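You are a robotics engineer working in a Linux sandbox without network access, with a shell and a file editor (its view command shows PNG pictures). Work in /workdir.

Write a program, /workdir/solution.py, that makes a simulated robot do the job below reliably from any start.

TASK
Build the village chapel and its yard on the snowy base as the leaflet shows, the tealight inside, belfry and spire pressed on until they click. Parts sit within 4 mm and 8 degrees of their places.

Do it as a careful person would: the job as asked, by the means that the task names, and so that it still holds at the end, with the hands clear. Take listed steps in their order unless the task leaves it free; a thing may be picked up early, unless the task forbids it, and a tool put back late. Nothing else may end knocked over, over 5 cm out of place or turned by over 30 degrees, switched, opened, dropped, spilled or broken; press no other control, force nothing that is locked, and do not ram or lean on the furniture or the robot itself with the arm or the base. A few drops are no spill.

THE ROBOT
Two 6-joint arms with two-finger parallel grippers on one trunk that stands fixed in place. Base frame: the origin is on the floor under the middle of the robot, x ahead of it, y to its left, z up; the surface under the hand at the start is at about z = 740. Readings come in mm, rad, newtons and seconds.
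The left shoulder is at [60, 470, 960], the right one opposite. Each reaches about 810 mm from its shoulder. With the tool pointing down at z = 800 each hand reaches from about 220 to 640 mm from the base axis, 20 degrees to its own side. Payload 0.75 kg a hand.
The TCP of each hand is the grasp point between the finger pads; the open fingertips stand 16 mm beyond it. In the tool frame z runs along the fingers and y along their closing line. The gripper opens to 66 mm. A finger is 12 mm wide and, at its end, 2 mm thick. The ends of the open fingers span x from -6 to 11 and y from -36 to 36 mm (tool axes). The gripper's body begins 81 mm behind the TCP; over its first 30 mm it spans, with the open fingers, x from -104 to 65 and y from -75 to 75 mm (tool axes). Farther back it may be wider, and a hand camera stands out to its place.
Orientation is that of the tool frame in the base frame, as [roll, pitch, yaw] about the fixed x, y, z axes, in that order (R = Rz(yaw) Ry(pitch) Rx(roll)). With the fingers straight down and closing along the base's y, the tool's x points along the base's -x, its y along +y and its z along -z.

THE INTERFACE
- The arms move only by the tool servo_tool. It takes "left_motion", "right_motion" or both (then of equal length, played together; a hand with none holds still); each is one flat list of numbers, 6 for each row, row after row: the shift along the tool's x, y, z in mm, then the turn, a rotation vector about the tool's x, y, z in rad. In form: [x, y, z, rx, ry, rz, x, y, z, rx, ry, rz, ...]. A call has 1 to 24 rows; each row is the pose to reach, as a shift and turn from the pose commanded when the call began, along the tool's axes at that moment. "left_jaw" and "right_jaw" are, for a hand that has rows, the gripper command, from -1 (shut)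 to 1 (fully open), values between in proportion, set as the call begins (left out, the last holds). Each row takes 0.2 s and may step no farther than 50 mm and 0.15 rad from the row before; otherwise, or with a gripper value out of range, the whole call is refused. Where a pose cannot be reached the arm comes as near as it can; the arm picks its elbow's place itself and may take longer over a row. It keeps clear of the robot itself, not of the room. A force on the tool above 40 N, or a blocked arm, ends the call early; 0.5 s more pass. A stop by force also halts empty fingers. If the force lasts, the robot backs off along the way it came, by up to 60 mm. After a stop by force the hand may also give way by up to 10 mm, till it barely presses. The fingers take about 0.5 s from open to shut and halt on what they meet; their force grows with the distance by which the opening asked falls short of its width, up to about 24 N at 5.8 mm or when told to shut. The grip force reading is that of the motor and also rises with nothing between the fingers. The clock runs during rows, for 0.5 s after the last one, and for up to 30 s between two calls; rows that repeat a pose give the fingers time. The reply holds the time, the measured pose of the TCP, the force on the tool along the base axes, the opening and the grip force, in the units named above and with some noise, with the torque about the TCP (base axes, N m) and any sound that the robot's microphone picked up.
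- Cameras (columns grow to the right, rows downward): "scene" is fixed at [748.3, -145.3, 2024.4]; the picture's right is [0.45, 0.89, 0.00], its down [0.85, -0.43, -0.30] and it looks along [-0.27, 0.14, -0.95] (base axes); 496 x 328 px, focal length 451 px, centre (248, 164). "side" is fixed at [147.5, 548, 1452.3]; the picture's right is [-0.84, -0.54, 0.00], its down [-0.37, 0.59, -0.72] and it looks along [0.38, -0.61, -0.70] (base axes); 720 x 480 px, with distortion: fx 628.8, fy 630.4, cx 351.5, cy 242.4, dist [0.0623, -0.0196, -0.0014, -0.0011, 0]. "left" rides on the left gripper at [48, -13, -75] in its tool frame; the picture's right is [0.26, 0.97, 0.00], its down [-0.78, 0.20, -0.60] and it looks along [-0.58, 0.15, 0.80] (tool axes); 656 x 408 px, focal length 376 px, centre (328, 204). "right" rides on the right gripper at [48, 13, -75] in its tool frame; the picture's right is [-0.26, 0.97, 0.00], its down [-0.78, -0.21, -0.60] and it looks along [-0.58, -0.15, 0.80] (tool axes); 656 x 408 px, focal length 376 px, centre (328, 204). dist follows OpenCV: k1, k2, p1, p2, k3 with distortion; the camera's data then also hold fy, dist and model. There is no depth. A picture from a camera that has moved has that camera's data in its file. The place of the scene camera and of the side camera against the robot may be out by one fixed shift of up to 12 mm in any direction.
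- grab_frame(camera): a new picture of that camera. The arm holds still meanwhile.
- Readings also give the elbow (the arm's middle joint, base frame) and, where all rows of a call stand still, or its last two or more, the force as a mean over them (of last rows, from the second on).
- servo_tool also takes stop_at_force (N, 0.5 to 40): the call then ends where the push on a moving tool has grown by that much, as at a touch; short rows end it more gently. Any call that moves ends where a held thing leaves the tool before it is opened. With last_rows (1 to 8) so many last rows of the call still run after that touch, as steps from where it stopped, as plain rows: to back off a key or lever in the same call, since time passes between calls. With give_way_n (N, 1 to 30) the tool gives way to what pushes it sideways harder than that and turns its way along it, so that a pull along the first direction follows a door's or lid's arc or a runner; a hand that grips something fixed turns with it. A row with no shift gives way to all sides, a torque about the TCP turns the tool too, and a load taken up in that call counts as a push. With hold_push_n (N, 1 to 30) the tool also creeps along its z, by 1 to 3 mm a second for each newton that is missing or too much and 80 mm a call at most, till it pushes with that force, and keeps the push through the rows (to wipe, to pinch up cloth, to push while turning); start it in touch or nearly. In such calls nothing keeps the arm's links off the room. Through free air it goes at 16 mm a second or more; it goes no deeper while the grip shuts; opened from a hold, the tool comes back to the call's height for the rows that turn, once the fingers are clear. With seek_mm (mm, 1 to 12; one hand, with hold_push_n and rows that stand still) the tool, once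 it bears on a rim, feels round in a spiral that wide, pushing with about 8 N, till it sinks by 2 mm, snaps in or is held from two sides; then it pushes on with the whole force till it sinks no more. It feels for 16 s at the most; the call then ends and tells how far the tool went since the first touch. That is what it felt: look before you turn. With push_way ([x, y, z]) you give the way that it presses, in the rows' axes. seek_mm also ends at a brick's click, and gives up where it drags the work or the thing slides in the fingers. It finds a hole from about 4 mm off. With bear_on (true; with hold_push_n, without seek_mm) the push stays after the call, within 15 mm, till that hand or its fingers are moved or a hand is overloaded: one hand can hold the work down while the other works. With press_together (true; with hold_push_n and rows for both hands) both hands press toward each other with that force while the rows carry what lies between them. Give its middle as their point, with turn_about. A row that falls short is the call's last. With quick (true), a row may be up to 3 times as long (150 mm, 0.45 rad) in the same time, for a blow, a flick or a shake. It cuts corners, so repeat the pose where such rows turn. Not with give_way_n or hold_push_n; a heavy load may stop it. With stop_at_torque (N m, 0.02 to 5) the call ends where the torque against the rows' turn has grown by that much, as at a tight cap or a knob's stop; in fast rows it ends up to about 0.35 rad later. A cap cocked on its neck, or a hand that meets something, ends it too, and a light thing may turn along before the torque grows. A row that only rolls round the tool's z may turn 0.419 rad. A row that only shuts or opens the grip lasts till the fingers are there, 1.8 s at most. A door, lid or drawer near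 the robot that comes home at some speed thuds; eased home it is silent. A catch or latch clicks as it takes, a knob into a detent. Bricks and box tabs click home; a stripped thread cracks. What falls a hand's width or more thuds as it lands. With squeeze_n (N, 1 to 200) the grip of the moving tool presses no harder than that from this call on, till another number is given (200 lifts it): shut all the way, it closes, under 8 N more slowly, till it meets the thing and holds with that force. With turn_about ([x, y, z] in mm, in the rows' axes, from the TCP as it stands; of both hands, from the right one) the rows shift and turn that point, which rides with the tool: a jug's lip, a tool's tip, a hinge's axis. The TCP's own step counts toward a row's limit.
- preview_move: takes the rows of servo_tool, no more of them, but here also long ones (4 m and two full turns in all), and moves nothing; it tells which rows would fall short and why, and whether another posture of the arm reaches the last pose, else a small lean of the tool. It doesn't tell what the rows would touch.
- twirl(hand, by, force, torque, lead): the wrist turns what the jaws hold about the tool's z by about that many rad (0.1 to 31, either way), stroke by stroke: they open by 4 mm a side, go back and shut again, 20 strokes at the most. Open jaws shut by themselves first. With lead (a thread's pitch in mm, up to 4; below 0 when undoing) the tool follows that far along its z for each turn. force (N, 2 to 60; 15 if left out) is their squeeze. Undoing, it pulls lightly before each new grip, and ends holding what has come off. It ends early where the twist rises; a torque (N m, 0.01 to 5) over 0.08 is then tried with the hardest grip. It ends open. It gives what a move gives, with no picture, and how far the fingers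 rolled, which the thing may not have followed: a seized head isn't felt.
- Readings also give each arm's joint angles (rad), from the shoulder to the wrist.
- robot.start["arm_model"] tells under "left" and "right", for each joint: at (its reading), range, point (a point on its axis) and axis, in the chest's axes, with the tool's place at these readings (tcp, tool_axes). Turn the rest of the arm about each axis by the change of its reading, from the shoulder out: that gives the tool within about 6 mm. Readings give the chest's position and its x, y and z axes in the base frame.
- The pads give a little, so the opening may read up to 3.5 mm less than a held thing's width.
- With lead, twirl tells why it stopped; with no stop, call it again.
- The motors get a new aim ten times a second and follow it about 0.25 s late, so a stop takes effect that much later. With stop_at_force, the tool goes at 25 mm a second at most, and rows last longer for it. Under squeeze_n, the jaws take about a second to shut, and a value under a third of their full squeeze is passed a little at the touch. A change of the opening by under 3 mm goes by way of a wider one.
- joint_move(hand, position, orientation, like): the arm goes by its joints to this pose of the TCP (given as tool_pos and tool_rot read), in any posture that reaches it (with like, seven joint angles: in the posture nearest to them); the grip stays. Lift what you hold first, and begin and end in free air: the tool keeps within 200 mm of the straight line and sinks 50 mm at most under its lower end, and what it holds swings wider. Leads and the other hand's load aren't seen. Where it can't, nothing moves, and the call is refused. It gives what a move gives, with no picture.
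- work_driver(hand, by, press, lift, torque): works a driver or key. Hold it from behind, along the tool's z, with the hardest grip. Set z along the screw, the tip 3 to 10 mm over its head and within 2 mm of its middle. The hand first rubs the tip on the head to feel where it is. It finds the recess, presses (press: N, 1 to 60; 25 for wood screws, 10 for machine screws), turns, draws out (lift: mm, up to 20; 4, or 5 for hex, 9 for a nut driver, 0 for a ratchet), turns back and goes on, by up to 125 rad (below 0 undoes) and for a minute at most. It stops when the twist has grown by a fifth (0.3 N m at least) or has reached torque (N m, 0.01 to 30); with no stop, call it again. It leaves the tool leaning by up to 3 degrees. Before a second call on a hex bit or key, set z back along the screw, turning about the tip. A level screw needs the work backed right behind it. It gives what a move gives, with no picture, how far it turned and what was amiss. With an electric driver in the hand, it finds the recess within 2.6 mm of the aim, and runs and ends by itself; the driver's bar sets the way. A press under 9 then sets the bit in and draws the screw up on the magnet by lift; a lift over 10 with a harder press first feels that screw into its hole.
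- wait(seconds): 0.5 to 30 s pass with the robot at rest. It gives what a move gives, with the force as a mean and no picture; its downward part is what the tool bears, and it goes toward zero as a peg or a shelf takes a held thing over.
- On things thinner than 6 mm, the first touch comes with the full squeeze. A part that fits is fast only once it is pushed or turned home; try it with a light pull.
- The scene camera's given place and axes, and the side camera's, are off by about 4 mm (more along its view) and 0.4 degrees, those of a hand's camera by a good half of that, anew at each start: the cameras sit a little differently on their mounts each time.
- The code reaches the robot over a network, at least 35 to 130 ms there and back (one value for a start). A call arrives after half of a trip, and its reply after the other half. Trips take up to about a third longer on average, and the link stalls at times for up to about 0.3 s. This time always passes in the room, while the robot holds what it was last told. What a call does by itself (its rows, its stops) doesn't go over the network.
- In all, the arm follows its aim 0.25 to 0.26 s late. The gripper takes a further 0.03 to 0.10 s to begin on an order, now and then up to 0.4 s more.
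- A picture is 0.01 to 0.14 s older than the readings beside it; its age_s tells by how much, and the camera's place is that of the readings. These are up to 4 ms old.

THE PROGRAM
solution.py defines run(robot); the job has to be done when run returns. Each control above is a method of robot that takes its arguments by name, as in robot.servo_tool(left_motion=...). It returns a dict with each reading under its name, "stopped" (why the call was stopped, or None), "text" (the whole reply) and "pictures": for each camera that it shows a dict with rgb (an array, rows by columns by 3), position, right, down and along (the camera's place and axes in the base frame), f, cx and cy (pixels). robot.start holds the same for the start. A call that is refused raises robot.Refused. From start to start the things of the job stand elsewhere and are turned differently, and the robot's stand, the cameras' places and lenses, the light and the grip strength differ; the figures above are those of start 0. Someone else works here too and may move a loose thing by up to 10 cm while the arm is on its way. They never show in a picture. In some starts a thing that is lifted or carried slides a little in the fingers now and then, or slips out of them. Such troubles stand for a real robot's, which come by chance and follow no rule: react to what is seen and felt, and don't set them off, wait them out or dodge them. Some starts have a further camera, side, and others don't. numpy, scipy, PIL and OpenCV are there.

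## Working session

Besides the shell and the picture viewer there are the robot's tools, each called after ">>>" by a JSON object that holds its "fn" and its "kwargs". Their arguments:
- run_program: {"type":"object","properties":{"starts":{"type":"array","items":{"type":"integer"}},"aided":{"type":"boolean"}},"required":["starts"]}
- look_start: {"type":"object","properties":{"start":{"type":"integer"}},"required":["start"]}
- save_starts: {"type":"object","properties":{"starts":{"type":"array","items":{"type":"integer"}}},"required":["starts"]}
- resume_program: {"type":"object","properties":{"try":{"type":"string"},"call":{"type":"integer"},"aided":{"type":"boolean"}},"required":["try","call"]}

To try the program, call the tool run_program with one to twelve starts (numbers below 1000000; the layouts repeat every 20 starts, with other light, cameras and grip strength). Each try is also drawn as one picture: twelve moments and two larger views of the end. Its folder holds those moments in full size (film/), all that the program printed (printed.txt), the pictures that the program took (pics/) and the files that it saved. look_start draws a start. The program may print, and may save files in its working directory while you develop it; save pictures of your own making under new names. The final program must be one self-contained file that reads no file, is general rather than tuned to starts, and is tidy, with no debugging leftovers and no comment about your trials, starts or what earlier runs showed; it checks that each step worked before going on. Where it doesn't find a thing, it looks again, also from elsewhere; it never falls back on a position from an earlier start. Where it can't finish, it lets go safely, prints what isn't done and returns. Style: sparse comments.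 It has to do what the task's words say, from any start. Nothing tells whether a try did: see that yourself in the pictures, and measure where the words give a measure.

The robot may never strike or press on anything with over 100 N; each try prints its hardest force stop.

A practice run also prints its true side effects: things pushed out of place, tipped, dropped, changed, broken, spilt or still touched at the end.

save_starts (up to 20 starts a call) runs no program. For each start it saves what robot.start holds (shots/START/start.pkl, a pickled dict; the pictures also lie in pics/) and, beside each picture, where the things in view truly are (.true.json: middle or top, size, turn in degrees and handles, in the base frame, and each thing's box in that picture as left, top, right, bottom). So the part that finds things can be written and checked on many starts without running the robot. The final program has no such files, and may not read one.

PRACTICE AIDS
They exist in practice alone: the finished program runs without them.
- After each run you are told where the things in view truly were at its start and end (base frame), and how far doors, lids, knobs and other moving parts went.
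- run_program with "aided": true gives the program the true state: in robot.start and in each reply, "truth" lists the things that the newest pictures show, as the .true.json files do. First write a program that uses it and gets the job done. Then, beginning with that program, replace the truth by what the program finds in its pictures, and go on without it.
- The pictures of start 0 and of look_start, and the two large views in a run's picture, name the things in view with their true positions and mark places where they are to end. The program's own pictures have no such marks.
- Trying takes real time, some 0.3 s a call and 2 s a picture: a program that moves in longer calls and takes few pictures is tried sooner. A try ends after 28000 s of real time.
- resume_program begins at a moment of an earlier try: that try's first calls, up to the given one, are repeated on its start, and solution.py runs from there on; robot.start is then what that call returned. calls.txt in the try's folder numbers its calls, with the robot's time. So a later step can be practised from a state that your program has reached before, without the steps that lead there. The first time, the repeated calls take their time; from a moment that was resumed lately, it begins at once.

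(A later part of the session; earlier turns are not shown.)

```bash
cd /workdir; cat src/f_arm.py src/g_plan.py
```

```text
# ---------------------------------------------------------------- arms

ARM_DOUBT = np.r_[0.02, 0.02, 0.025, 0.05, 0.045, 0.05, 7, 7, 4]
SLACK = spread(0.5, 0.5, 0.5, 0.12, 0.12, 0.12)
PLAY = np.array([3.0, 21.0, 8.0, 2.2, 3.5, 4.5]) / 1000
JITTER = spread(0.45, 0.45, 0.45, 0.16, 0.16, 0.16)
OPEN = 66.0


def limb_frame(a, b, side):
    z = (b - a) / norm(b - a)
    return pose(a, np.array([np.cross(side, z), side, z]).T)


class Arm:
    """One arm: where it truly is, and how to bring it somewhere in spite of its friction."""

    def __init__(self, world, robot, side):
        self.world, self.robot, self.side, self.chain = world, robot, side, Chain(side)
        world.arms[side] = self
        self.cols = world.allot(self, 15)
        self.error = np.zeros(15)  # joint offsets, shift of the shoulder, slack at the tool
        world.P[self.cols, self.cols] = np.diag(np.r_[ARM_DOUBT, SLACK] ** 2)
        mount = turn(EZ, 15 * self.chain.sign) @ pose((50, 0, -75)) @ turn(EY, -37) @ turn(EZ, 90)
        self.camera = Frame(world, "camera", self, mount, spread(2.2, 2.2, 2.2, 0.25, 0.25, 0.25))
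        self.fingers, self.palm = [Finger(self, 1), Finger(self, -1)], palm_hulls(self.chain.sign)
        self.clouds = [np.vstack([h.cloud(step) for h, step in hulls]) for hulls in (
            zip(FINGERS[0], (4.5, 8)), [(h, 14) for h in self.palm], [(LIMBS[0], 35)], [(LIMBS[1], 25)])]
        self.q = self.chain.read(robot.start, side)
        self.command, self.jaw, self.caution = self.q.copy(), OPEN, 45
        self.friction = np.r_[np.zeros(6), PLAY]  # middles and half widths of the joints' dead bands
        self.friction_doubt = np.diag(np.r_[0.002, 0.008, 0.008, 0.002, 0.003, 0.002, 0.2 * PLAY] ** 2)
        self.sample = Picture(robot.start["pictures"][side])
        self.note(robot.start)

    def known(self):
        return True

    def state(self):
        return self.error

    def correct(self, state, d):
        self.error, self.now = state + d, None

    def pose(self, q=None):
        if q is not None:
            return pose(self.error[6:9]) @ nudge(self.chain.tool(q + self.error[:6]), self.error[9:])
        if self.now is None:
            self.now = self.pose(self.q)
        return self.now

    def jacobian(self):
        J = np.zeros((6, len(self.world.P)))
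        J[:, self.cols] = np.c_[self.chain.jacobian(self.q + self.error[:6]),
                                np.vstack([self.pose()[:3, :3].T, np.zeros((3, 3))]), np.eye(6)]
        return J

    def solve(self, T, near=None):
        """The readings at which the tool is truly at T, or None."""
        q = self.chain.solve(pose(-self.error[6:9]) @ T @ inv(nudge(np.eye(4), self.error[9:])), near)
        if q is None:
            return None
        q = q - self.error[:6]
        return q if ((q > Q_LOW) & (q < Q_HIGH)).all() else None

    def links(self, q):
        _, points, axes = self.chain.joints(q + self.error[:6])
        points = points + self.error[6:9]
        return limb_frame(points[1], points[2], axes[1]), limb_frame(points[2], points[4], axes[2])

    def limbs(self):
        return [(self.palm, self.pose())] + [([h], T) for h, T in zip(LIMBS, self.links(self.q))]

    def other(self):
        return self.world.arms[SIDES[self.side == "left"]]

    def note(self, reading):
        q = self.chain.read(reading, self.side)
        keep = min(0.975, np.exp(-norm(q - self.q) / 0.5))
        k = slice(self.cols.start + 9, self.cols.stop)
        self.world.P[k] *= keep
        self.world.P[:, k] *= keep
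        self.world.P[k, k] += np.diag((1 - keep ** 2) * SLACK ** 2)
        self.error = self.error * np.r_[np.ones(9), np.full(6, keep)]
        self.q, self.now = q, None
        self.gap, self.grip = reading[self.side + "_finger_gap"], reading[self.side + "_grip_force"]
        self.force = np.array(reading[self.side + "_wrist_force"])

    def heard(self, reply):
        for arm in self.world.arms.values():
            arm.note(reply)
        self.reply = reply
        self.world.sounds += str(reply.get("heard", ""))

    def anchor(self):
        """Make the commanded pose a known one."""
        T = self.chain.tool(self.q + self.middle(self.q))
        reply = self.robot.joint_move(hand=self.side, position=T[:3, 3].tolist(),
                                      orientation=Rotation.from_matrix(T[:3, :3]).as_euler("xyz").tolist(),
                                      like=np.insert(self.q, 2, 0).tolist())
        self.command = self.q + self.middle(self.q)
        self.heard(reply)

    def send(self, commands, jaw=None, **options):
        """Command these joint angles in turn; False if the robot stopped short."""
        rows = []
        for a, b in zip([self.command] + commands, commands):
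            pace = np.array([self.chain.jacobian(a + (b - a) * s) @ (b - a) for s in np.linspace(0, 1, 5)])
            n = int(max(norm(pace[:, :3]).max() / 45, norm(pace[:, 3:]).max() / 0.13, abs(b - a).max() / 0.2)) + 1
            rows += [a + (b - a) * (i + 1) / n for i in range(n)]
        if jaw is not None:
            self.jaw = jaw
            options[self.side + "_jaw"] = float(np.clip(jaw / 33 - 1, -1, 1))
        for i in range(0, len(rows), 24):
            T = self.chain.tool(self.command)
            motion = np.ravel([between(T, self.chain.tool(q)) for q in rows[i:i + 24]])
            self.heard(self.robot.servo_tool(**{self.side + "_motion": motion.tolist()}, **options))
            self.command = rows[i:i + 24][-1]
            if self.reply["stopped"]:
                self.command = self.q.copy()
                self.friction_doubt[:6, :6] += np.eye(6) * 0.01 ** 2
                return False
        return True

    def middle(self, q):
        """How far the command must lie off these angles, at the middle of the dead bands."""
        lever = norm(self.chain.tool(q)[:2, 3] - self.chain.shoulder[:2])
        return self.friction[:6] + np.array([0, -0.038 * (lever - 200), 0.017 * (lever - 320), 0, 0, 0]) / 1000

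    def jitter(self):
        """Covariance of the scatter in the motors' aims."""
        A = np.linalg.pinv(self.chain.jacobian(self.q)) * JITTER
        return A @ A.T + np.eye(6) * 0.0007 ** 2

    def aims(self, path):
        """Commands that take the joints along a path, and how far each turns in its last direction."""
        least, last, run, commands = 0.4 * np.sqrt(np.diag(self.jitter())), self.q, np.zeros(6), []
        for q in path:
            turns = abs(q - last) > least
            run = np.where(turns, q - last + run * (run * (q - last) > 0), run)
            last = np.where(turns, q, last)
            commands.append(q + self.middle(q) + np.sign(run) * self.friction[6:])
        return commands, run

    def follow(self, path, free=True, **options):
        before, (commands, run) = self.q, self.aims(path)
        if not self.send(commands + commands[-1:], **options):
            return False
        moved = min(norm(self.q - before), 0.6)
        self.friction_doubt[:6, :6] += np.diag((0.0002 + moved * np.array([2, 14, 12, 3, 4, 3]) / 1000) ** 2)
        self.friction_doubt[:6, :6] += 0.02 * self.jitter()
        k = np.flatnonzero(abs(run) > 1.3 * np.sqrt(np.diag(self.jitter())))
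        if free and len(k):
            H, P = np.c_[np.eye(6), np.diag(np.sign(run))][k], self.friction_doubt
            gain = P @ H.T @ np.linalg.inv(H @ P @ H.T + self.jitter()[np.ix_(k, k)])
            self.friction = self.friction + gain @ (path[-1] - self.q)[k]
            self.friction[6:] = np.clip(self.friction[6:], 0.3 * PLAY, 1.8 * PLAY)
            self.friction_doubt = P - gain @ H @ P
        return True

    def line(self, T, step, start=None):
        """Readings along the straight way to T, or None."""
        start = self.pose() if start is None else start
        d = between(start, T)
        n = int(max(norm(d[:3]) / step, norm(d[3:]) / (step / 250))) + 1
        path = [self.q]
        for i in range(n):
            path.append(self.solve(nudge(start, d * (i + 1) / n), path[-1]))
            if path[-1] is None:
                return None
        return path[1:]

    def slide(self, T, step=12, **options):
        path = self.line(T, step)
        return path is not None and self.follow(path, **options)

    def settle(self, T, within=0.7, tries=3, point=np.zeros(3)):
        """Bring the tool to T, till a point of it is that near to where it should be."""
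        for _ in range(tries):
            d = between(self.pose(), T)
            if norm(d[:3] + np.cross(d[3:], point)) < within and norm(d[3:]) < within / 80:
                return True
            if not self.slide(T):
                return False
        return True

    def ease(self):
        """Stop pushing."""
        return self.send([self.q + self.middle(self.q)] * 2)

    def set_jaw(self, gap, **options):
        return self.send([self.q + self.middle(self.q)] * 4, jaw=gap, **options)

    def picture(self):
        reply = self.robot.grab_frame(camera=self.side)
        self.world.sounds += str(reply.get("heard", ""))
        return Picture(reply["pictures"][self.side])


# ---------------------------------------------------------------- planning

PAD = np.array([2.6, 0, 10.5])


class Room:
    """What one arm, and what it carries, has to keep clear of."""

    def __init__(self, arm, skip=(), extra=(), alone=False, near=False):
        world, other = arm.world, arm.other()
        self.arm = arm
        hulls = [(h, np.eye(4), 0) for h in FURNITURE] + [(h, T, 0) for body, T in extra for h in body.hulls]
        hulls += [(h, b.pose(), 0) for b in world.present() if b not in skip and b.parent is not arm for h in b.hulls]
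        if not alone:
            parts = other.limbs() + [(f.solids, f.pose()) for f in other.fingers]
            hulls += [(h, T, 0 if near else 12) for solids, T in parts for h in solids]
        hulls = [(h, T, margin + arm.caution) for h, T, margin in hulls]
        self.planes = [(h.planes @ inv(T) - [0, 0, 0, margin]).astype(np.float32) for h, T, margin in hulls]
        self.middles = np.array([apply(T, h.middle) for h, T, _ in hulls])
        self.radii = np.array([h.radius + margin for h, _, margin in hulls])
        self.all, self.first = np.vstack(self.planes), np.cumsum([0] + [len(p) for p in self.planes[:-1]])
        held = [apply(b.T, h.cloud(7)) for b in world.carried_by(arm) for h in b.hulls]
        self.load = np.vstack(held) if held else None

    def distance(self, X, most=30.0):
        middle = (X.min(0) + X.max(0)) / 2
        radius = norm(X - middle).max() + most
        near = np.maximum.reduceat(self.all[:, :3] @ middle + self.all[:, 3], self.first) < radius
        near = np.flatnonzero(near & (norm(self.middles - middle) < self.radii + radius))
        X = np.vstack([X.T, np.ones(len(X))]).astype(np.float32)
        return min([most] + [(self.planes[i] @ X).max(0).min() for i in near])

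    def hand(self, T, gap):
        finger = self.arm.clouds[0] + [0, gap / 2, 0]
        return min(self.distance(apply(T, np.vstack([finger, finger * [1, -1, 1]]))),
                   self.distance(apply(T, self.arm.clouds[1])) - 2)

    def clearance(self, q, gap, loaded=True):
        T = self.arm.pose(q)
        found = [self.hand(T, gap)] + [self.distance(apply(M, X)) for M, X in zip(self.arm.links(q), self.arm.clouds[2:])]
        return min(found + [self.distance(apply(T, self.load))] if loaded and self.load is not None else found)

    def steps(self, a, b, step):
        n = int(abs(b - a) @ [600, 600, 450, 200, 250, 120] / 1.5 / step) + 1
        return [a + (b - a) * (i + 1) / n for i in range(n)]

    def route(self, goal, gap):
        """Joint angles at the corners of a free way to the goal, or None."""
        arm = self.arm
        nodes = [arm.q, goal, home(arm)] + retreats(arm, arm.q) + retreats(arm, goal)
        for wide, aside in ((20, 35), (10, 70), (4, 0)):
            way = self.connect(nodes, gap, wide)
            if way or not aside:
                return way
            nodes += [q for end in nodes[:2] for q in sidesteps(arm, end, aside) if self.clearance(q, gap) > wide / 3]

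    def connect(self, nodes, gap, wide):
        """The shortest way through some of the nodes, from the first to the second, that is so wide between its ends."""
        ends = [(self.clearance(q, gap), self.arm.pose(q)[:3, 3]) for q in nodes[:2]]

        def free(a, b):
            for q in self.steps(a, b, min(12, wide + 2))[::-1]:
                p = self.arm.pose(q)[:3, 3]
                if self.clearance(q, gap) < min([wide] + [c - 2 + wide * norm(p - tip) / 130 for c, tip in ends]):
                    return False
            return True

        length = norm((np.array(nodes)[:, None] - nodes) * [6, 6, 4, 2, 2, 0.7]) + 0.2
        checked = set()
        while True:
            far, before = dijkstra(length, indices=0, return_predecessors=True)
            if far[1] == np.inf:
                return None
            way = [1]
            while way[0]:
                way.insert(0, before[way[0]])
            for i, j in zip(way, way[1:]):
                if (i, j) not in checked and not free(nodes[i], nodes[j]):
                    length[i, j] = length[j, i] = np.inf
                    break
                checked.add((i, j))
            else:
                return [nodes[i] for i in way]


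def home(arm):
    return np.array([0.1, -0.25, 1.55, 0, 1.55, 0.1])


def retreats(arm, q):
    """Postures above and behind this one."""
    T = arm.pose(q)
    inward = np.r_[arm.chain.shoulder[:2] - T[:2, 3], 0]
    inward /= norm(inward)
    shifts = [up * EZ + back * inward for up, back in ((25, 0), (60, 0), (110, 15), (170, 40), (230, 90), (120, 130))]
    found = [arm.solve(pose(shift) @ T, q) for shift in shifts + [-70 * T[:3, 2] + 10 * EZ]]
    return [q for q in found if q is not None]


def sidesteps(arm, q, far):
    found = [arm.solve(pose((x, y, up)) @ arm.pose(q), q) for x, y in disc(0, 0, far, 8) for up in (5, far)]
    return [q for q in found if q is not None]


def awkward(q):
    """A cost for postures near full stretch, a straight wrist or a limit."""
    if q is None or not 0.12 < q[4] < 1.8 or abs(q[3]) > 2.2 or abs(q[5]) > 2.85 or q[1] > 1.175:
        return np.inf
    return (8 * max(0, 0.5 - (q[2] - ELBOW)) ** 2 + 6 * max(0, 0.45 - q[4]) ** 2 + 0.3 * max(0, abs(q[3]) - 1) ** 2
            + max(0, abs(q[5]) - 2.5) + 200 * max(0, q[1] - 1.1) ** 2)


def cramped(clearance):
    return np.inf if clearance < 1.0 else 4 / clearance


def grip_pose(x, z, tilt, flip):
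    """The tool in a part's frame: closing along its y, the pads at (x, z), the fingers leaning toward +x."""
    return pose((x, 0, z)) @ turn(EY, 180 - tilt) @ turn(EZ, 180 * flip) @ pose(-PAD)


ANY_WAY, TWO_WAYS = tuple(range(0, 360, 15)), (0, 180)


class Handling:
    """How a kind of part is held and set in.

    pads: places (x, z, cost) for the fingers, in one of the frames; turns: those that change nothing in its shape;
    levels: heights over its seat at which it may catch; rise: the height from which it must come straight down.
    """

    def __init__(self, pads, opening, width, turns=ANY_WAY, facing=False, levels=(TAB,), rise=None, most_tilt=65,
                 frames=(np.eye(4),)):
        self.pads, self.opening, self.width, self.turns, self.frames = pads, opening, width, turns, frames
        self.facing, self.levels, self.most_tilt = facing, levels, most_tilt
        self.rise = levels[0] if rise is None else rise


GABLE = Handling([(0, 97, 0), (-14, 87, 0.1), (-24, 77, 0.3), (-44.5, 56, 0.9)], 20, 5, TWO_WAYS, True, (9.1,), most_tilt=80)
HANDLING = {
    "base": Handling([(0, -0.5, 0)], 18.2, 16, (0,), frames=[pose((CHAPEL_X, -1.1, 0)) @ turn(EZ, a) for a in TWO_WAYS]),
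    "door gable": GABLE, "window gable": GABLE,
    "wall": Handling([(0, 52, 0), (12, 53, 0.1), (-12, 53, 0.1), (22, 54, 0.2), (-22, 54, 0.2), (-49, 52, 0.9)], 16, 5,
                     TWO_WAYS, levels=(68, 38.7, 32.6), rise=72, most_tilt=75),
    "fence": Handling([(0, 29.5, 0), (-12, 29.5, 0.2), (12, 29.5, 0.2), (-24, 29, 0.6), (24, 29, 0.6)], 16, 4, TWO_WAYS),
    "roof": Handling([(x, 72, abs(x) / 40) for x in (-14, -25, -36, -47, 14)], 32, 15.4, TWO_WAYS, levels=(), rise=60,
                     frames=[turn(EZ, 90)]),
    "tealight": Handling([(0, 19, 0)], 54, 36, levels=(RECESS,)),
    "belfry": Handling([(0, 20, 0)], 46, 28, levels=(12.5,)),
    "spire": Handling([(0, 10, 0)], 48, 31.4),
    "tree": Handling([(0, 24, 0), (0, 42, 3)], 46, 22), "tall tree": Handling([(0, 23, 0), (0, 52, 3)], 52, 26),
    "lantern": Handling([(0, 73, 0)], 32, 15),
    "snowman": Handling([(0, 43, 0)], 36, 19, facing=True),
}


def hold_cost(room, part, where, grip, rise):
    """Cost and posture for holding a part at a place, and coming there from above."""
    arm, T, gap = room.arm, where @ grip, HANDLING[part.kind].opening
    q = arm.solve(T)
    cost = awkward(q)
    if cost < np.inf:
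        cost = max(cost, awkward(arm.solve(raised(T, rise), q)))
    if cost < np.inf:
        cost += cramped(min(room.clearance(q, gap, False), room.hand(raised(T, rise / 2), gap) + 2))
    return cost, q


def grips(part):
    how = HANDLING[part.kind]
    return [(cost + (tilt / 60) ** 2 + 0.1 * flip, frame @ grip_pose(x, z, tilt, flip)) for frame in how.frames
            for x, z, cost in how.pads for tilt in range(0, how.most_tilt + 1, 5) for flip in (0, 1)]


def plan_carry(arm, part, target):
    """The best (cost, grip, turn at the start, turn at the target) for one arm."""
    how, source = HANDLING[part.kind], part.pose()
    room, best = Room(arm, [part], alone=True), (np.inf,)
    for own, grip in sorted(grips(part), key=lambda g: g[0]):
        if own + 0.27 > best[0]:
            break
        there = np.array([hold_cost(room, part, target @ turn(EZ, a), grip, how.rise + 16)[0] for a in how.turns])
        if own + there.min() < best[0]:
            here = np.array([hold_cost(room, part, source @ turn(EZ, a), grip, 25)[0] for a in how.turns])
            i, j = [(here + there).argmin()] * 2 if how.facing else (here.argmin(), there.argmin())
            if own + here[i] + there[j] < best[0]:
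                best = (own + here[i] + there[j], grip, how.turns[i], how.turns[j])
    return best


def viewpoints(arm, bodies, point, interest=None, distances=(170, 230, 300), heights=(20, 38, 58), avoid=()):
    """Postures that aim a hand's camera at a point; first those where it learns most about the rows of interest."""
    room, world, here, options = Room(arm), arm.world, arm.q, []
    back = turn(EX, -5) @ inv(arm.camera.T)
    for far, up, around in itertools.product(distances, heights, range(0, 360, 20)):
        eye = pose(point) @ turn(EZ, around) @ turn(EY, 90 + up) @ pose((0, 0, -far))
        found = [arm.solve(eye @ turn(EZ, roll) @ back) for roll in range(0, 360, 30)]
        found = [(awkward(q) + 0.05 * norm(q - here), q) for q in found if q is not None]
        options += sorted(found, key=lambda f: f[0])[:1]
    options = [(cost, q) for cost, q in sorted(options, key=lambda f: f[0])
               if cost < 1.5 and all(norm(q - a) > 0.3 for a in avoid) and room.clearance(q, arm.gap) > 15]
    if interest is None:
        return [q for _, q in options]
    scored, prior = [], np.trace(interest @ world.P @ interest.T)
    for cost, q in options[::len(options) // 24 + 1]:
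        arm.q, arm.now = q, None
        learnt = View(world, arm.sample, arm.camera, bodies).promise(interest)
        scored.append((np.log(prior - learnt) + 0.3 * cost, q))
    arm.q, arm.now = here, None
    return [q for _, q in sorted(scored, key=lambda s: s[0])]
```

```bash
cd /workdir; cat src/a_geom.py src/b_kin.py src/c_cam.py
```

```text
import itertools

import cv2
import numpy as np
from scipy.sparse.csgraph import dijkstra
from scipy.spatial import ConvexHull
from scipy.spatial.transform import Rotation

cv2.setNumThreads(1)
DEG = np.pi / 180
EX, EY, EZ = np.eye(3)
TABLE_Z = 740.0


# ---------------------------------------------------------------- poses

def skew(v):
    return np.array([[0, -v[2], v[1]], [v[2], 0, -v[0]], [-v[1], v[0], 0]])


def expm(w):
    t = np.sqrt(w[0] ** 2 + w[1] ** 2 + w[2] ** 2)
    if t < 1e-12:
        return np.eye(3)
    k = skew(np.asarray(w) / t)
    return np.eye(3) + np.sin(t) * k + (1 - np.cos(t)) * k @ k


def logm(R):
    w = np.array([R[2, 1] - R[1, 2], R[0, 2] - R[2, 0], R[1, 0] - R[0, 1]]) / 2
    sin, cos = np.sqrt(w @ w), (np.trace(R) - 1) / 2
    if cos < -0.9:
        return Rotation.from_matrix(R).as_rotvec()
    return w if sin < 1e-9 else w * np.arctan2(sin, cos) / sin


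def pose(p=(0, 0, 0), R=None):
    T = np.eye(4)
    T[:3, 3] = p
    if R is not None:
        T[:3, :3] = R
    return T


def turn(axis, degrees):
    return pose(R=expm(np.asarray(axis, float) * degrees * DEG))


def inv(T):
    return pose(-T[:3, :3].T @ T[:3, 3], T[:3, :3].T)


def apply(T, X):
    return np.asarray(X) @ T[:3, :3].T + T[:3, 3]


def nudge(T, d):
    """Shift and turn a pose along its own axes."""
    return T @ pose(d[:3], expm(d[3:]))


def between(A, B):
    D = inv(A) @ B
    return np.r_[D[:3, 3], logm(D[:3, :3])]


def carried(T):
    """What a nudge of a frame does to another that is fixed in it at T."""
    A = np.zeros((6, 6))
    A[:3, :3] = A[3:, 3:] = T[:3, :3].T
    A[:3, 3:] = -T[:3, :3].T @ skew(T[:3, 3])
    return A


def raised(T, dz):
    return pose((0, 0, dz)) @ T


def heading(T):
    return np.arctan2(T[1, 0], T[0, 0]) / DEG


def slant(T):
    return np.arccos(np.clip(T[2, 2], -1, 1)) / DEG


def norm(v):
    return np.linalg.norm(v, axis=-1)


# ---------------------------------------------------------------- solids

def inside(poly, P):
    a, b = poly, np.roll(poly, -1, 0)
    x, y = P[:, :1], P[:, 1:2]
    cross = a[:, 0] + (y - a[:, 1]) * (b[:, 0] - a[:, 0]) / (b[:, 1] - a[:, 1] + 1e-12)
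    return (((a[:, 1] > y) != (b[:, 1] > y)) & (x < cross)).sum(1) % 2 == 1


def along(a, b, step):
    n = max(1, int(norm(b - a) / step + 0.37))
    return a + (np.arange(n)[:, None] + 0.5) / n * (b - a), np.tile((b - a) / norm(b - a), (n, 1))


def outline(poly, z, step):
    pts = np.c_[poly, np.full(len(poly), z)]
    return [along(a, b, step) for a, b in zip(pts, np.roll(pts, -1, 0))]


def corners(lo, hi):
    return np.array(list(itertools.product(*zip(lo, hi))), float)


class Prism:
    """A polygon drawn out along its own z, with marks painted on its end faces."""

    def __init__(self, poly, z0, z1, paint, frame=None, marks=(), side=None, step=3.0):
        self.poly, self.z = np.array(poly, float), (z0, z1)
        self.paint, self.side = paint, paint if side is None else side
        self.frame = np.eye(4) if frame is None else frame
        self.marks = [(np.array(p, float), colour, ends) for p, colour, ends in marks]
        self.box = corners(np.r_[self.poly.min(0), z0], np.r_[self.poly.max(0), z1])
        self.rims = []
        for end, z in enumerate(self.z):
            edges = outline(self.poly, z, step)
            edges += [e for p, _, ends in self.marks if end in ends for e in outline(p, z, min(step, 3.0))]
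            self.rims += edges
        if z1 - z0 > 1.5:
            self.rims += [along(np.r_[p, z0], np.r_[p, z1], step) for p in self.poly]
        self.rims = [np.vstack(x) for x in zip(*self.rims)]

    def edges(self, eye):
        return self.rims

    def cast(self, o, D):
        a = self.poly
        e = np.roll(a, -1, 0) - a
        w = a - o[:2]
        den = D[:, :1] * e[:, 1] - D[:, 1:2] * e[:, 0] + 1e-12
        t = (w[:, 0] * e[:, 1] - w[:, 1] * e[:, 0]) / den
        s = (w[:, 0] * D[:, 1:2] - w[:, 1] * D[:, :1]) / den
        z = o[2] + t * D[:, 2:]
        t[(t < 0) | (s < 0) | (s > 1) | (z < self.z[0]) | (z > self.z[1])] = np.inf
        face, t = t.argmin(1) + 2, t.min(1)
        paint = np.full(len(D), self.side)
        if not self.z[0] <= o[2] <= self.z[1]:
            end = int(o[2] > self.z[1])
            tc = (self.z[end] - o[2]) / (D[:, 2] + 1e-12)
            P = o[:2] + tc[:, None] * D[:, :2]
            k = np.flatnonzero((tc > 0) & (tc < t) & inside(a, P))
            t[k], face[k], paint[k] = tc[k], end, self.paint
            for poly, colour, ends in self.marks:
                if end in ends:
                    j = k[((P[k] > poly.min(0)) & (P[k] < poly.max(0))).all(1)]
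                    paint[j[inside(poly, P[j])]] = colour
        return t, paint, face


class Lathe:
    """A turned shape: rows of (radius, height, paint of the band up to the next row)."""

    def __init__(self, rows, frame=None, step=2.0):
        rows = np.array(rows, float)
        self.r, self.h, self.paint = rows[:, 0], rows[:, 1], rows[:-1, 2].astype(int)
        self.frame = np.eye(4) if frame is None else frame
        self.box = corners((-self.r.max(),) * 2 + (self.h.min(),), (self.r.max(),) * 2 + (self.h.max(),))
        self.step = step
        way = np.unwrap(np.arctan2(np.diff(self.h), np.diff(self.r)))
        sharp = np.r_[True, (abs(np.diff(way)) > 0.6) | (np.diff(self.paint) != 0), True]
        self.rings = []
        for r, h in rows[sharp & (self.r > 1), :2]:
            a = np.linspace(0, 2 * np.pi, int(6.3 * r / step + 4.37), endpoint=False)
            self.rings.append((np.c_[r * np.cos(a), r * np.sin(a), h + 0 * a], np.c_[-np.sin(a), np.cos(a), 0 * a]))

    def edges(self, eye):
        found = list(self.rings)
        far, way = np.hypot(eye[0], eye[1]) + 1e-9, np.arctan2(eye[1], eye[0])
        for r0, r1, h0, h1 in zip(self.r, self.r[1:], self.h, self.h[1:]):
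            if abs(h1 - h0) > 0.2:
                c = (r0 + (r1 - r0) / (h1 - h0) * (eye[2] - h0)) / far
                for a in (way + np.arccos(c), way - np.arccos(c)) if abs(c) < 1 else ():
                    u = np.array([np.cos(a), np.sin(a)])
                    found.append(along(np.r_[r0 * u, h0], np.r_[r1 * u, h1], self.step))
        return [np.vstack(x) for x in zip(*found)]

    def cast(self, o, D):
        r0, r1, h0, h1 = self.r[:-1], self.r[1:], self.h[:-1], self.h[1:]
        flat = abs(h1 - h0) < 1e-6
        k = (r1 - r0) / np.where(flat, 1, h1 - h0)
        c0, dz = r0 + k * (o[2] - h0), D[:, 2:] + 1e-12
        A = (D[:, :2] ** 2).sum(1)[:, None] - (k * dz) ** 2
        B = (D[:, :2] @ o[:2])[:, None] - c0 * k * dz
        disc = B * B - A * (o[:2] @ o[:2] - c0 * c0)
        best = np.full(A.shape, np.inf)
        for sign in (-1, 1):
            t = (-B + sign * np.sqrt(np.maximum(disc, 0))) / (A + 1e-15)
            z = o[2] + t * dz
            best = np.where((disc > 0) & (t > 0) & ((z - h0) * (z - h1) <= 0) & (t < best), t, best)
        t = (h0[flat] - o[2]) / dz
        r = np.hypot(o[0] + t * D[:, :1], o[1] + t * D[:, 1:2])
        best[:, flat] = np.where((t > 0) & ((r - r0[flat]) * (r - r1[flat]) <= 0), t, np.inf)
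        band = best.argmin(1)
        return best.min(1), self.paint[band], flat[band] * (band + 1)


class Hull:
    """A convex solid, to be seen or to be kept clear of."""

    def __init__(self, points, paint=0, traced=None):
        hull = ConvexHull(points)
        self.points, self.faces, self.equations = hull.points, hull.simplices, hull.equations
        self.neighbours = hull.neighbors
        self.planes = np.unique(hull.equations.round(5), axis=0)
        self.box = hull.points[hull.vertices]
        self.middle = (self.box.min(0) + self.box.max(0)) / 2
        self.radius = norm(self.box - self.middle).max()
        self.frame, self.paint, self.traced = np.eye(4), paint, traced

    def distance(self, X):
        return (X @ self.planes[:, :3].T + self.planes[:, 3]).max(-1)

    def cloud(self, step):
        found = []
        for a, b, c in self.points[self.faces]:
            n = int(max(norm(a - b), norm(b - c), norm(c - a)) / step * 2) + 1
            i, j = np.array([(i, j) for i in range(n + 1) for j in range(n + 1 - i)]).T[:, :, None] / n
            found.append(a + i * (b - a) + j * (c - a))
        X = np.vstack(found)
        X = X[np.argsort(-np.sum(X @ self.planes[:, :3].T + self.planes[:, 3] > -0.01, 1), kind="stable")]
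        return X[np.unique(np.floor(X / step), axis=0, return_index=True)[1]]

    def edges(self, eye):
        found = [(np.zeros((0, 3)), np.zeros((0, 3)))]
        front = self.equations[:, :3] @ eye + self.equations[:, 3] > 0
        for i in np.flatnonzero(front) if self.traced is not None else ():
            for j in np.flatnonzero(~front[self.neighbours[i]]):
                X, way = along(*self.points[np.delete(self.faces[i], j)], 1.2)
                found.append((X[X[:, 2] > self.traced], way[X[:, 2] > self.traced]))
        return [np.vstack(x) for x in zip(*found)]

    def cast(self, o, D):
        slope = D @ self.planes[:, :3].T + 1e-12
        t = -(self.planes[:, :3] @ o + self.planes[:, 3]) / slope
        enter, leave = np.where(slope < 0, t, 0).max(1), np.where(slope > 0, t, np.inf).min(1)
        return np.where((enter < leave) & (enter > 0), enter, np.inf), np.full(len(D), self.paint), np.zeros(len(D), int)


def block(x, y, z):
    return corners(*zip(x, y, z))


def rounded(*rows):
    """Points round a turned shape, from rows of (radius, height)."""
    return np.array([(x, y, z) for r, z in rows for x, y in disc(0, 0, 1.02 * r, 12)])


def rect(x, y, w, h):
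    return [(x - w / 2, y - h / 2), (x + w / 2, y - h / 2), (x + w / 2, y + h / 2), (x - w / 2, y + h / 2)]


def disc(x, y, r, n=16, span=(0, 360)):
    a = np.linspace(span[0], span[1], n, endpoint=span[1] - span[0] < 360) * DEG
    return list(zip(x + r * np.cos(a), y + r * np.sin(a)))


def arch(x, y0, y1, r):
    return [(x - r, y0), (x + r, y0)] + disc(x, y1 - r, r, 7, (0, 180))


def mirrored(half):
    return list(half) + [(-x, y) for x, y in half[::-1] if x > 0]


UPRIGHT = turn(EX, 90)


# ---------------------------------------------------------------- arm geometry

SIDES = ("left", "right")
LINKS = np.array([[0, 0, 0], [0, 0, 0], [59.55, 0, 300], [0, 0, 200], [0, 0, 100], [0, 0, 0]])
UPPER, FORE, HAND = np.hypot(59.55, 300), 300.0, 200.0
ELBOW = np.arctan2(59.55, 300)
Q_LOW = np.array([-2.9, -1.7, ELBOW + 0.12, -2.95, -1.75, -2.95])
Q_HIGH = np.array([2.9, 1.195, 2.9, 2.95, 2.1, 2.95])


class Chain:
    """The six joints of one arm."""

    def __init__(self, side):
        self.sign = -1 if side == "left" else 1
        self.shoulder = np.array([60.0, -470.0 * self.sign, 960.0])
        self.axes = np.array([EZ * self.sign, EY, EY, EZ * self.sign, EY, EZ * self.sign])

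    def joints(self, q):
        """Tool pose, and a point and the direction of each joint's axis."""
        R, p = np.eye(3), self.shoulder
        points, axes = np.empty((6, 3)), np.empty((6, 3))
        for i, axis in enumerate(self.axes):
            points[i] = p = p + R @ LINKS[i]
            axes[i] = R @ axis
            c, s = np.cos(q[i]), np.sin(q[i]) * axis.sum()
            R = R @ np.array([[c, -s, 0], [s, c, 0], [0, 0, 1]] if axis[2] else [[c, 0, s], [0, 1, 0], [-s, 0, c]])
        return pose(p + HAND * R[:, 2], R), points, axes

    def tool(self, q):
        return self.joints(q)[0]

    def jacobian(self, q):
        """Shift and turn of the tool, along its own axes, for each joint."""
        T, points, axes = self.joints(q)
        return np.vstack([(np.cross(axes, T[:3, 3] - points) @ T[:3, :3]).T, (axes @ T[:3, :3]).T])

    def solve(self, T, near=None):
        """Elbow-up joint angles for a tool pose, or None."""
        w = T[:3, 3] - HAND * T[:3, 2] - self.shoulder
        bend = (w @ w - UPPER ** 2 - FORE ** 2) / (2 * UPPER * FORE)
        if abs(bend) >= 1:
            return None
        bend, swing = np.arccos(bend), np.arctan2(w[1], w[0])
        lift = np.arctan2(np.hypot(w[0], w[1]), w[2]) - np.arctan2(FORE * np.sin(bend), UPPER + FORE * np.cos(bend))
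        M = (expm((0, 0, swing)) @ expm((0, lift + bend, 0))).T @ T[:3, :3]
        near = np.array([0, 0, 0, 0, 1, 0]) if near is None else near
        options = []
        for s in (1, -1):
            q = np.array([swing, lift - ELBOW, bend + ELBOW, np.arctan2(s * M[1, 2], s * M[0, 2]),
                          s * np.arccos(np.clip(M[2, 2], -1, 1)), np.arctan2(s * M[2, 1], -s * M[2, 0])])
            q[[0, 3, 5]] *= self.sign
            options.append(q)
        return min(options, key=lambda q: abs(q - near)[3:5].sum())

    def read(self, reading, side):
        """Joint angles from a reading, refined by its tool pose."""
        q = np.delete(reading[side + "_joint angles"], 2)
        T = pose(reading[side + "_tool_pos"], Rotation.from_euler("xyz", reading[side + "_tool_rot"]).as_matrix())
        scale = np.array([1 / 0.13] * 3 + [1 / 0.0008] * 3)
        J = self.jacobian(q) * scale[:, None]
        return q + np.linalg.solve(J.T @ J + np.eye(6) / 0.0006 ** 2, J.T @ (between(self.tool(q), T) * scale))


# ---------------------------------------------------------------- pictures

PAINTS = [  # usual colour, and the spread of its red/green, blue/green and brightness, in logarithms
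    ((128, 128, 128), (1, 1, 1)),
    ((30, 30, 30), (0.1, 0.1, 0.5)),
    ((98, 61, 53), (0.11, 0.07, 0.4)),
    ((175, 172, 160), (0.06, 0.07, 0.28)),
    ((58, 56, 51), (0.08, 0.08, 0.5)),
    ((116, 108, 91), (0.06, 0.07, 0.27)),
    ((130, 95, 57), (0.1, 0.13, 0.5)),
    ((42, 41, 56), (0.09, 0.16, 0.45)),
    ((135, 100, 38), (0.11, 0.26, 0.45)),
    ((135, 128, 114), (0.07, 0.08, 0.42)),
    ((110, 35, 30), (0.25, 0.1, 0.4)),
    ((28, 26, 23), (0.1, 0.09, 0.48)),
    ((33, 42, 28), (0.15, 0.13, 0.5)),
    ((92, 74, 41), (0.1, 0.2, 0.48)),
    ((103, 99, 90), (0.07, 0.07, 0.36)),
    ((108, 97, 83), (0.09, 0.09, 0.45)),
    ((160, 152, 134), (0.06, 0.07, 0.35)),
    ((24, 22, 19), (0.09, 0.1, 0.55))]
(ANY, HIDDEN, TABLE, SNOW, HOLE, STONE, WOOD, BLUE, GOLD, WHITE, RED, BLACK, GREEN, TINSEL, SHADE, WAX, PAPER,
 FINGER) = range(len(PAINTS))


def log_colour(rgb):
    L = np.log(np.maximum(rgb, 0) + 12.0)
    return np.stack([L[..., 0] - L[..., 1], L[..., 2] - L[..., 1], L.mean(-1)], -1)


PAINT_MEAN = log_colour(np.array([rgb for rgb, _ in PAINTS], float))
PAINT_SPREAD = np.array([spread for _, spread in PAINTS])


class Picture:
    def __init__(self, data):
        rgb, self.f, self.c = data["rgb"], float(data["f"]), np.array([data["cx"], data["cy"]], float) - 0.5
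        if data.get("dist") is not None:
            K = np.array([[self.f, 0, self.c[0]], [0, data.get("fy", self.f), self.c[1]], [0, 0, 1]])
            plain = K.copy()
            plain[1, 1] = self.f
            rgb = cv2.undistort(np.ascontiguousarray(rgb), K, np.array(data["dist"], float), None, plain)
        self.rgb = np.ascontiguousarray(rgb, np.float32)
        self.size = np.array(rgb.shape[1::-1])
        u, _, v = np.linalg.svd(np.array([data["right"], data["down"], data["along"]], float).T)
        self.T = pose(data["position"], u @ v)
        self.cast, self.maps = np.zeros(3), {}

    def project(self, Xc):
        return self.f * Xc[..., :2] / np.maximum(Xc[..., 2:], 1e-3) + self.c

    def rays(self, uv):
        return np.c_[(uv - self.c) / self.f, np.ones(len(uv))]

    def sample(self, uv):
        uv = uv.astype(np.float32)
        return cv2.remap(self.rgb, uv[..., 0], uv[..., 1], cv2.INTER_LINEAR, borderMode=cv2.BORDER_REPLICATE)

    def within(self, uv, rim=3):
        return ((uv > rim) & (uv < self.size - 1 - rim)).all(-1)

    def trace(self, T, items, uv):
        """Depth, paint, item and face that the model shows at these pixels of a camera at T."""
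        D = self.rays(uv)
        down = D @ T[2, :3]
        depth = np.where(down < -1e-3, (TABLE_Z - T[2, 3]) / np.minimum(down, -1e-3), 1e5)
        x, y = T[:2, 3:] + T[:2, :3] @ D.T * depth
        paint = np.where((x > 250) & (x < 800) & (y > -320) & (y < 275), TABLE, ANY)
        item, face = np.full(len(uv), -1), np.zeros(len(uv), int)
        back = inv(T)
        for i, (solids, where) in enumerate(items):
            for j, solid in enumerate(solids):
                M = back @ where @ solid.frame
                box = apply(M, solid.box)
                if box[:, 2].max() < 5:
                    continue
                k = np.arange(len(uv))
                if box[:, 2].min() > 1:
                    box = self.project(box)
                    k = np.flatnonzero(((uv >= box.min(0)) & (uv <= box.max(0))).all(1))
                if len(k):
                    t, p, f = solid.cast(-M[:3, 3] @ M[:3, :3], D[k] @ M[:3, :3])
                    hit = t < depth[k]
                    k = k[hit]
                    depth[k], paint[k], item[k], face[k] = t[hit], p[hit], i, f[hit] + 100 * j
        return depth, paint, item, face

    def likeness(self, rgb, paint):
        """From 0 to 1: how well these colours go with these paints."""
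        d = (log_colour(rgb) - self.cast - PAINT_MEAN[paint]) / PAINT_SPREAD[paint]
        return np.where(paint == ANY, 0.5, (1 + (d * d).sum(-1) / 6) ** -2.5)

    def paint_map(self, paint):
        if paint not in self.maps:
            like = self.likeness(cv2.GaussianBlur(self.rgb, (0, 0), 1.0), np.array(paint)) ** 0.5
            self.maps[paint] = np.pad(like.astype(np.float32)[1:-1, 1:-1], 1)
        return self.maps[paint]


class Edges:
    """The model's edge points that a camera should see, with the paints on their two sides."""

    def __init__(self, pic, T, items, wanted, most=260):
        back = inv(T)
        X, way, owner = [np.zeros((0, 3))], [np.zeros((0, 3))], [np.zeros(0, int)]
        for i in wanted:
            solids, where = items[i]
            for solid in solids:
                x, w = solid.edges(apply(inv(where @ solid.frame), T[:3, 3]))
                X.append(apply(solid.frame, x))
                way.append(w @ solid.frame[:3, :3].T)
                owner.append(np.full(len(x), i))
        X, way, owner = np.vstack(X), np.vstack(way), np.concatenate(owner)
        M = np.array([back @ where for _, where in items])[owner]
        Xc = np.einsum("nij,nj->ni", M[:, :3, :3], X) + M[:, :3, 3]
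        uv = pic.project(Xc)
        t = pic.project(Xc + 0.1 * np.einsum("nij,nj->ni", M[:, :3, :3], way)) - uv
        k = np.flatnonzero((Xc[:, 2] > 25) & pic.within(uv) & (norm(t) * Xc[:, 2] > 0.025 * pic.f))
        k = k[pic.trace(T, items, uv[k])[0] > Xc[k, 2] - 0.7]
        n = t[k, ::-1] * [-1, 1] / norm(t[k])[:, None]
        depth, paint, item, face = (a.reshape(4, -1) for a in pic.trace(
            T, items, np.vstack([uv[k] + s * n for s in (-0.6, 0.6, -2.2, 2.2)])))
        good = (paint[0] == paint[2]) & (paint[1] == paint[3]) & (paint != HIDDEN).all(0)
        own = item[:2] == owner[k]
        good &= (own | (depth[:2] > Xc[k, 2] - 3)).all(0) & own.any(0)
        crease = paint[0] == paint[1]
        good &= ~crease | (((face[0] != face[1]) | (item[0] != item[1])) & (face[0] == face[2]) & (face[1] == face[3]))
        for i in wanted:
            mine = np.flatnonzero(good & (owner[k] == i))
            if len(mine) > most:
                good[mine] = False
                good[mine[np.linspace(0, len(mine) - 1, most).astype(int)]] = True
        self.index = k = k[good]
        self.X, self.owner, self.uv, self.n = X[k], owner[k], uv[k], n[good]
        self.paint, self.crease = paint[:2, good], crease[good]

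    def match(self, pic, uv, reach):
        """Offset along each normal to the best-fitting edge in the picture, and its quality."""
        if not len(uv):
            return np.zeros(0), np.zeros(0)
        half = int(np.ceil(2 * np.max(reach))) + 5
        s = np.arange(-half, half + 1) / 2
        line = uv[:, None] + s[:, None] * self.n[:, None]
        side = (self.n[:, ::-1] * [0.8, -0.8])[:, None]
        rgb = (pic.sample(line) + pic.sample(line + side) + pic.sample(line - side)) / 3
        step = norm(rgb[:, 6:-4] - rgb[:, 4:-6])
        wide = norm(rgb[:, 7:-3] - rgb[:, 3:-7])
        slope = step + 0.5 * wide
        lo, hi = rgb[:, 1:-9], rgb[:, 9:-1]
        contrast = norm(hi - lo) / (norm(hi + lo) / 2 + 30)
        a, b = self.paint[:, :, None]
        right = pic.likeness(lo, a) * pic.likeness(hi, b)
        wrong = pic.likeness(lo, b) * pic.likeness(hi, a)
        quality = right ** 0.35 * np.minimum(2 * right / (right + wrong + 1e-9), 1) * contrast / (contrast + 0.12)
        peak = np.zeros(slope.shape, bool)
        peak[:, 1:-1] = (slope[:, 1:-1] >= slope[:, :-2]) & (slope[:, 1:-1] > slope[:, 2:]) & (slope[:, 1:-1] > 7)
        peak &= slope > 0.6 * cv2.dilate(slope, np.ones((1, 9), np.uint8))
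        s = s[5:-5] / np.reshape(reach, (-1, 1))
        j = np.argmax(quality * peak * (abs(s) <= 1) * (1 - 0.5 * s * s), 1)
        i = np.arange(len(j))
        found = quality[i, j] * peak[i, j]
        j = np.clip(j, 1, slope.shape[1] - 2)
        y0, y1, y2 = slope[i, j - 1], slope[i, j], slope[i, j + 1]
        return (j + 5 - half + np.clip(0.5 * (y0 - y2) / (y0 - 2 * y1 + y2 - 1e-9), -1, 1)) / 2, found

    def agreement(self, pic, Xc, ways, grid, gap=2.2):
        """How well the paints change across the edges, for each shift of the points by grid times ways."""
        k = np.flatnonzero(~self.crease)
        k = k[np.linspace(0, len(k) - 1, min(len(k), 130)).astype(int)]
        score, grid = np.zeros(len(grid), np.float32), grid.astype(np.float32)
        for i in k:
            uv = pic.project(grid @ ways[i].T.astype(np.float32) + Xc[i].astype(np.float32))
            (x0, y0), (x1, y1) = (np.clip(uv + 0.5 + s * gap * self.n[i], 0, pic.size - 1).astype(int).T for s in (-1, 1))
            a, b = (pic.paint_map(p) for p in self.paint[:, i])
            score += np.maximum(a[y0, x0] * b[y1, x1] - b[y0, x0] * a[y1, x1], 0)
        return score / max(len(k), 1)
```

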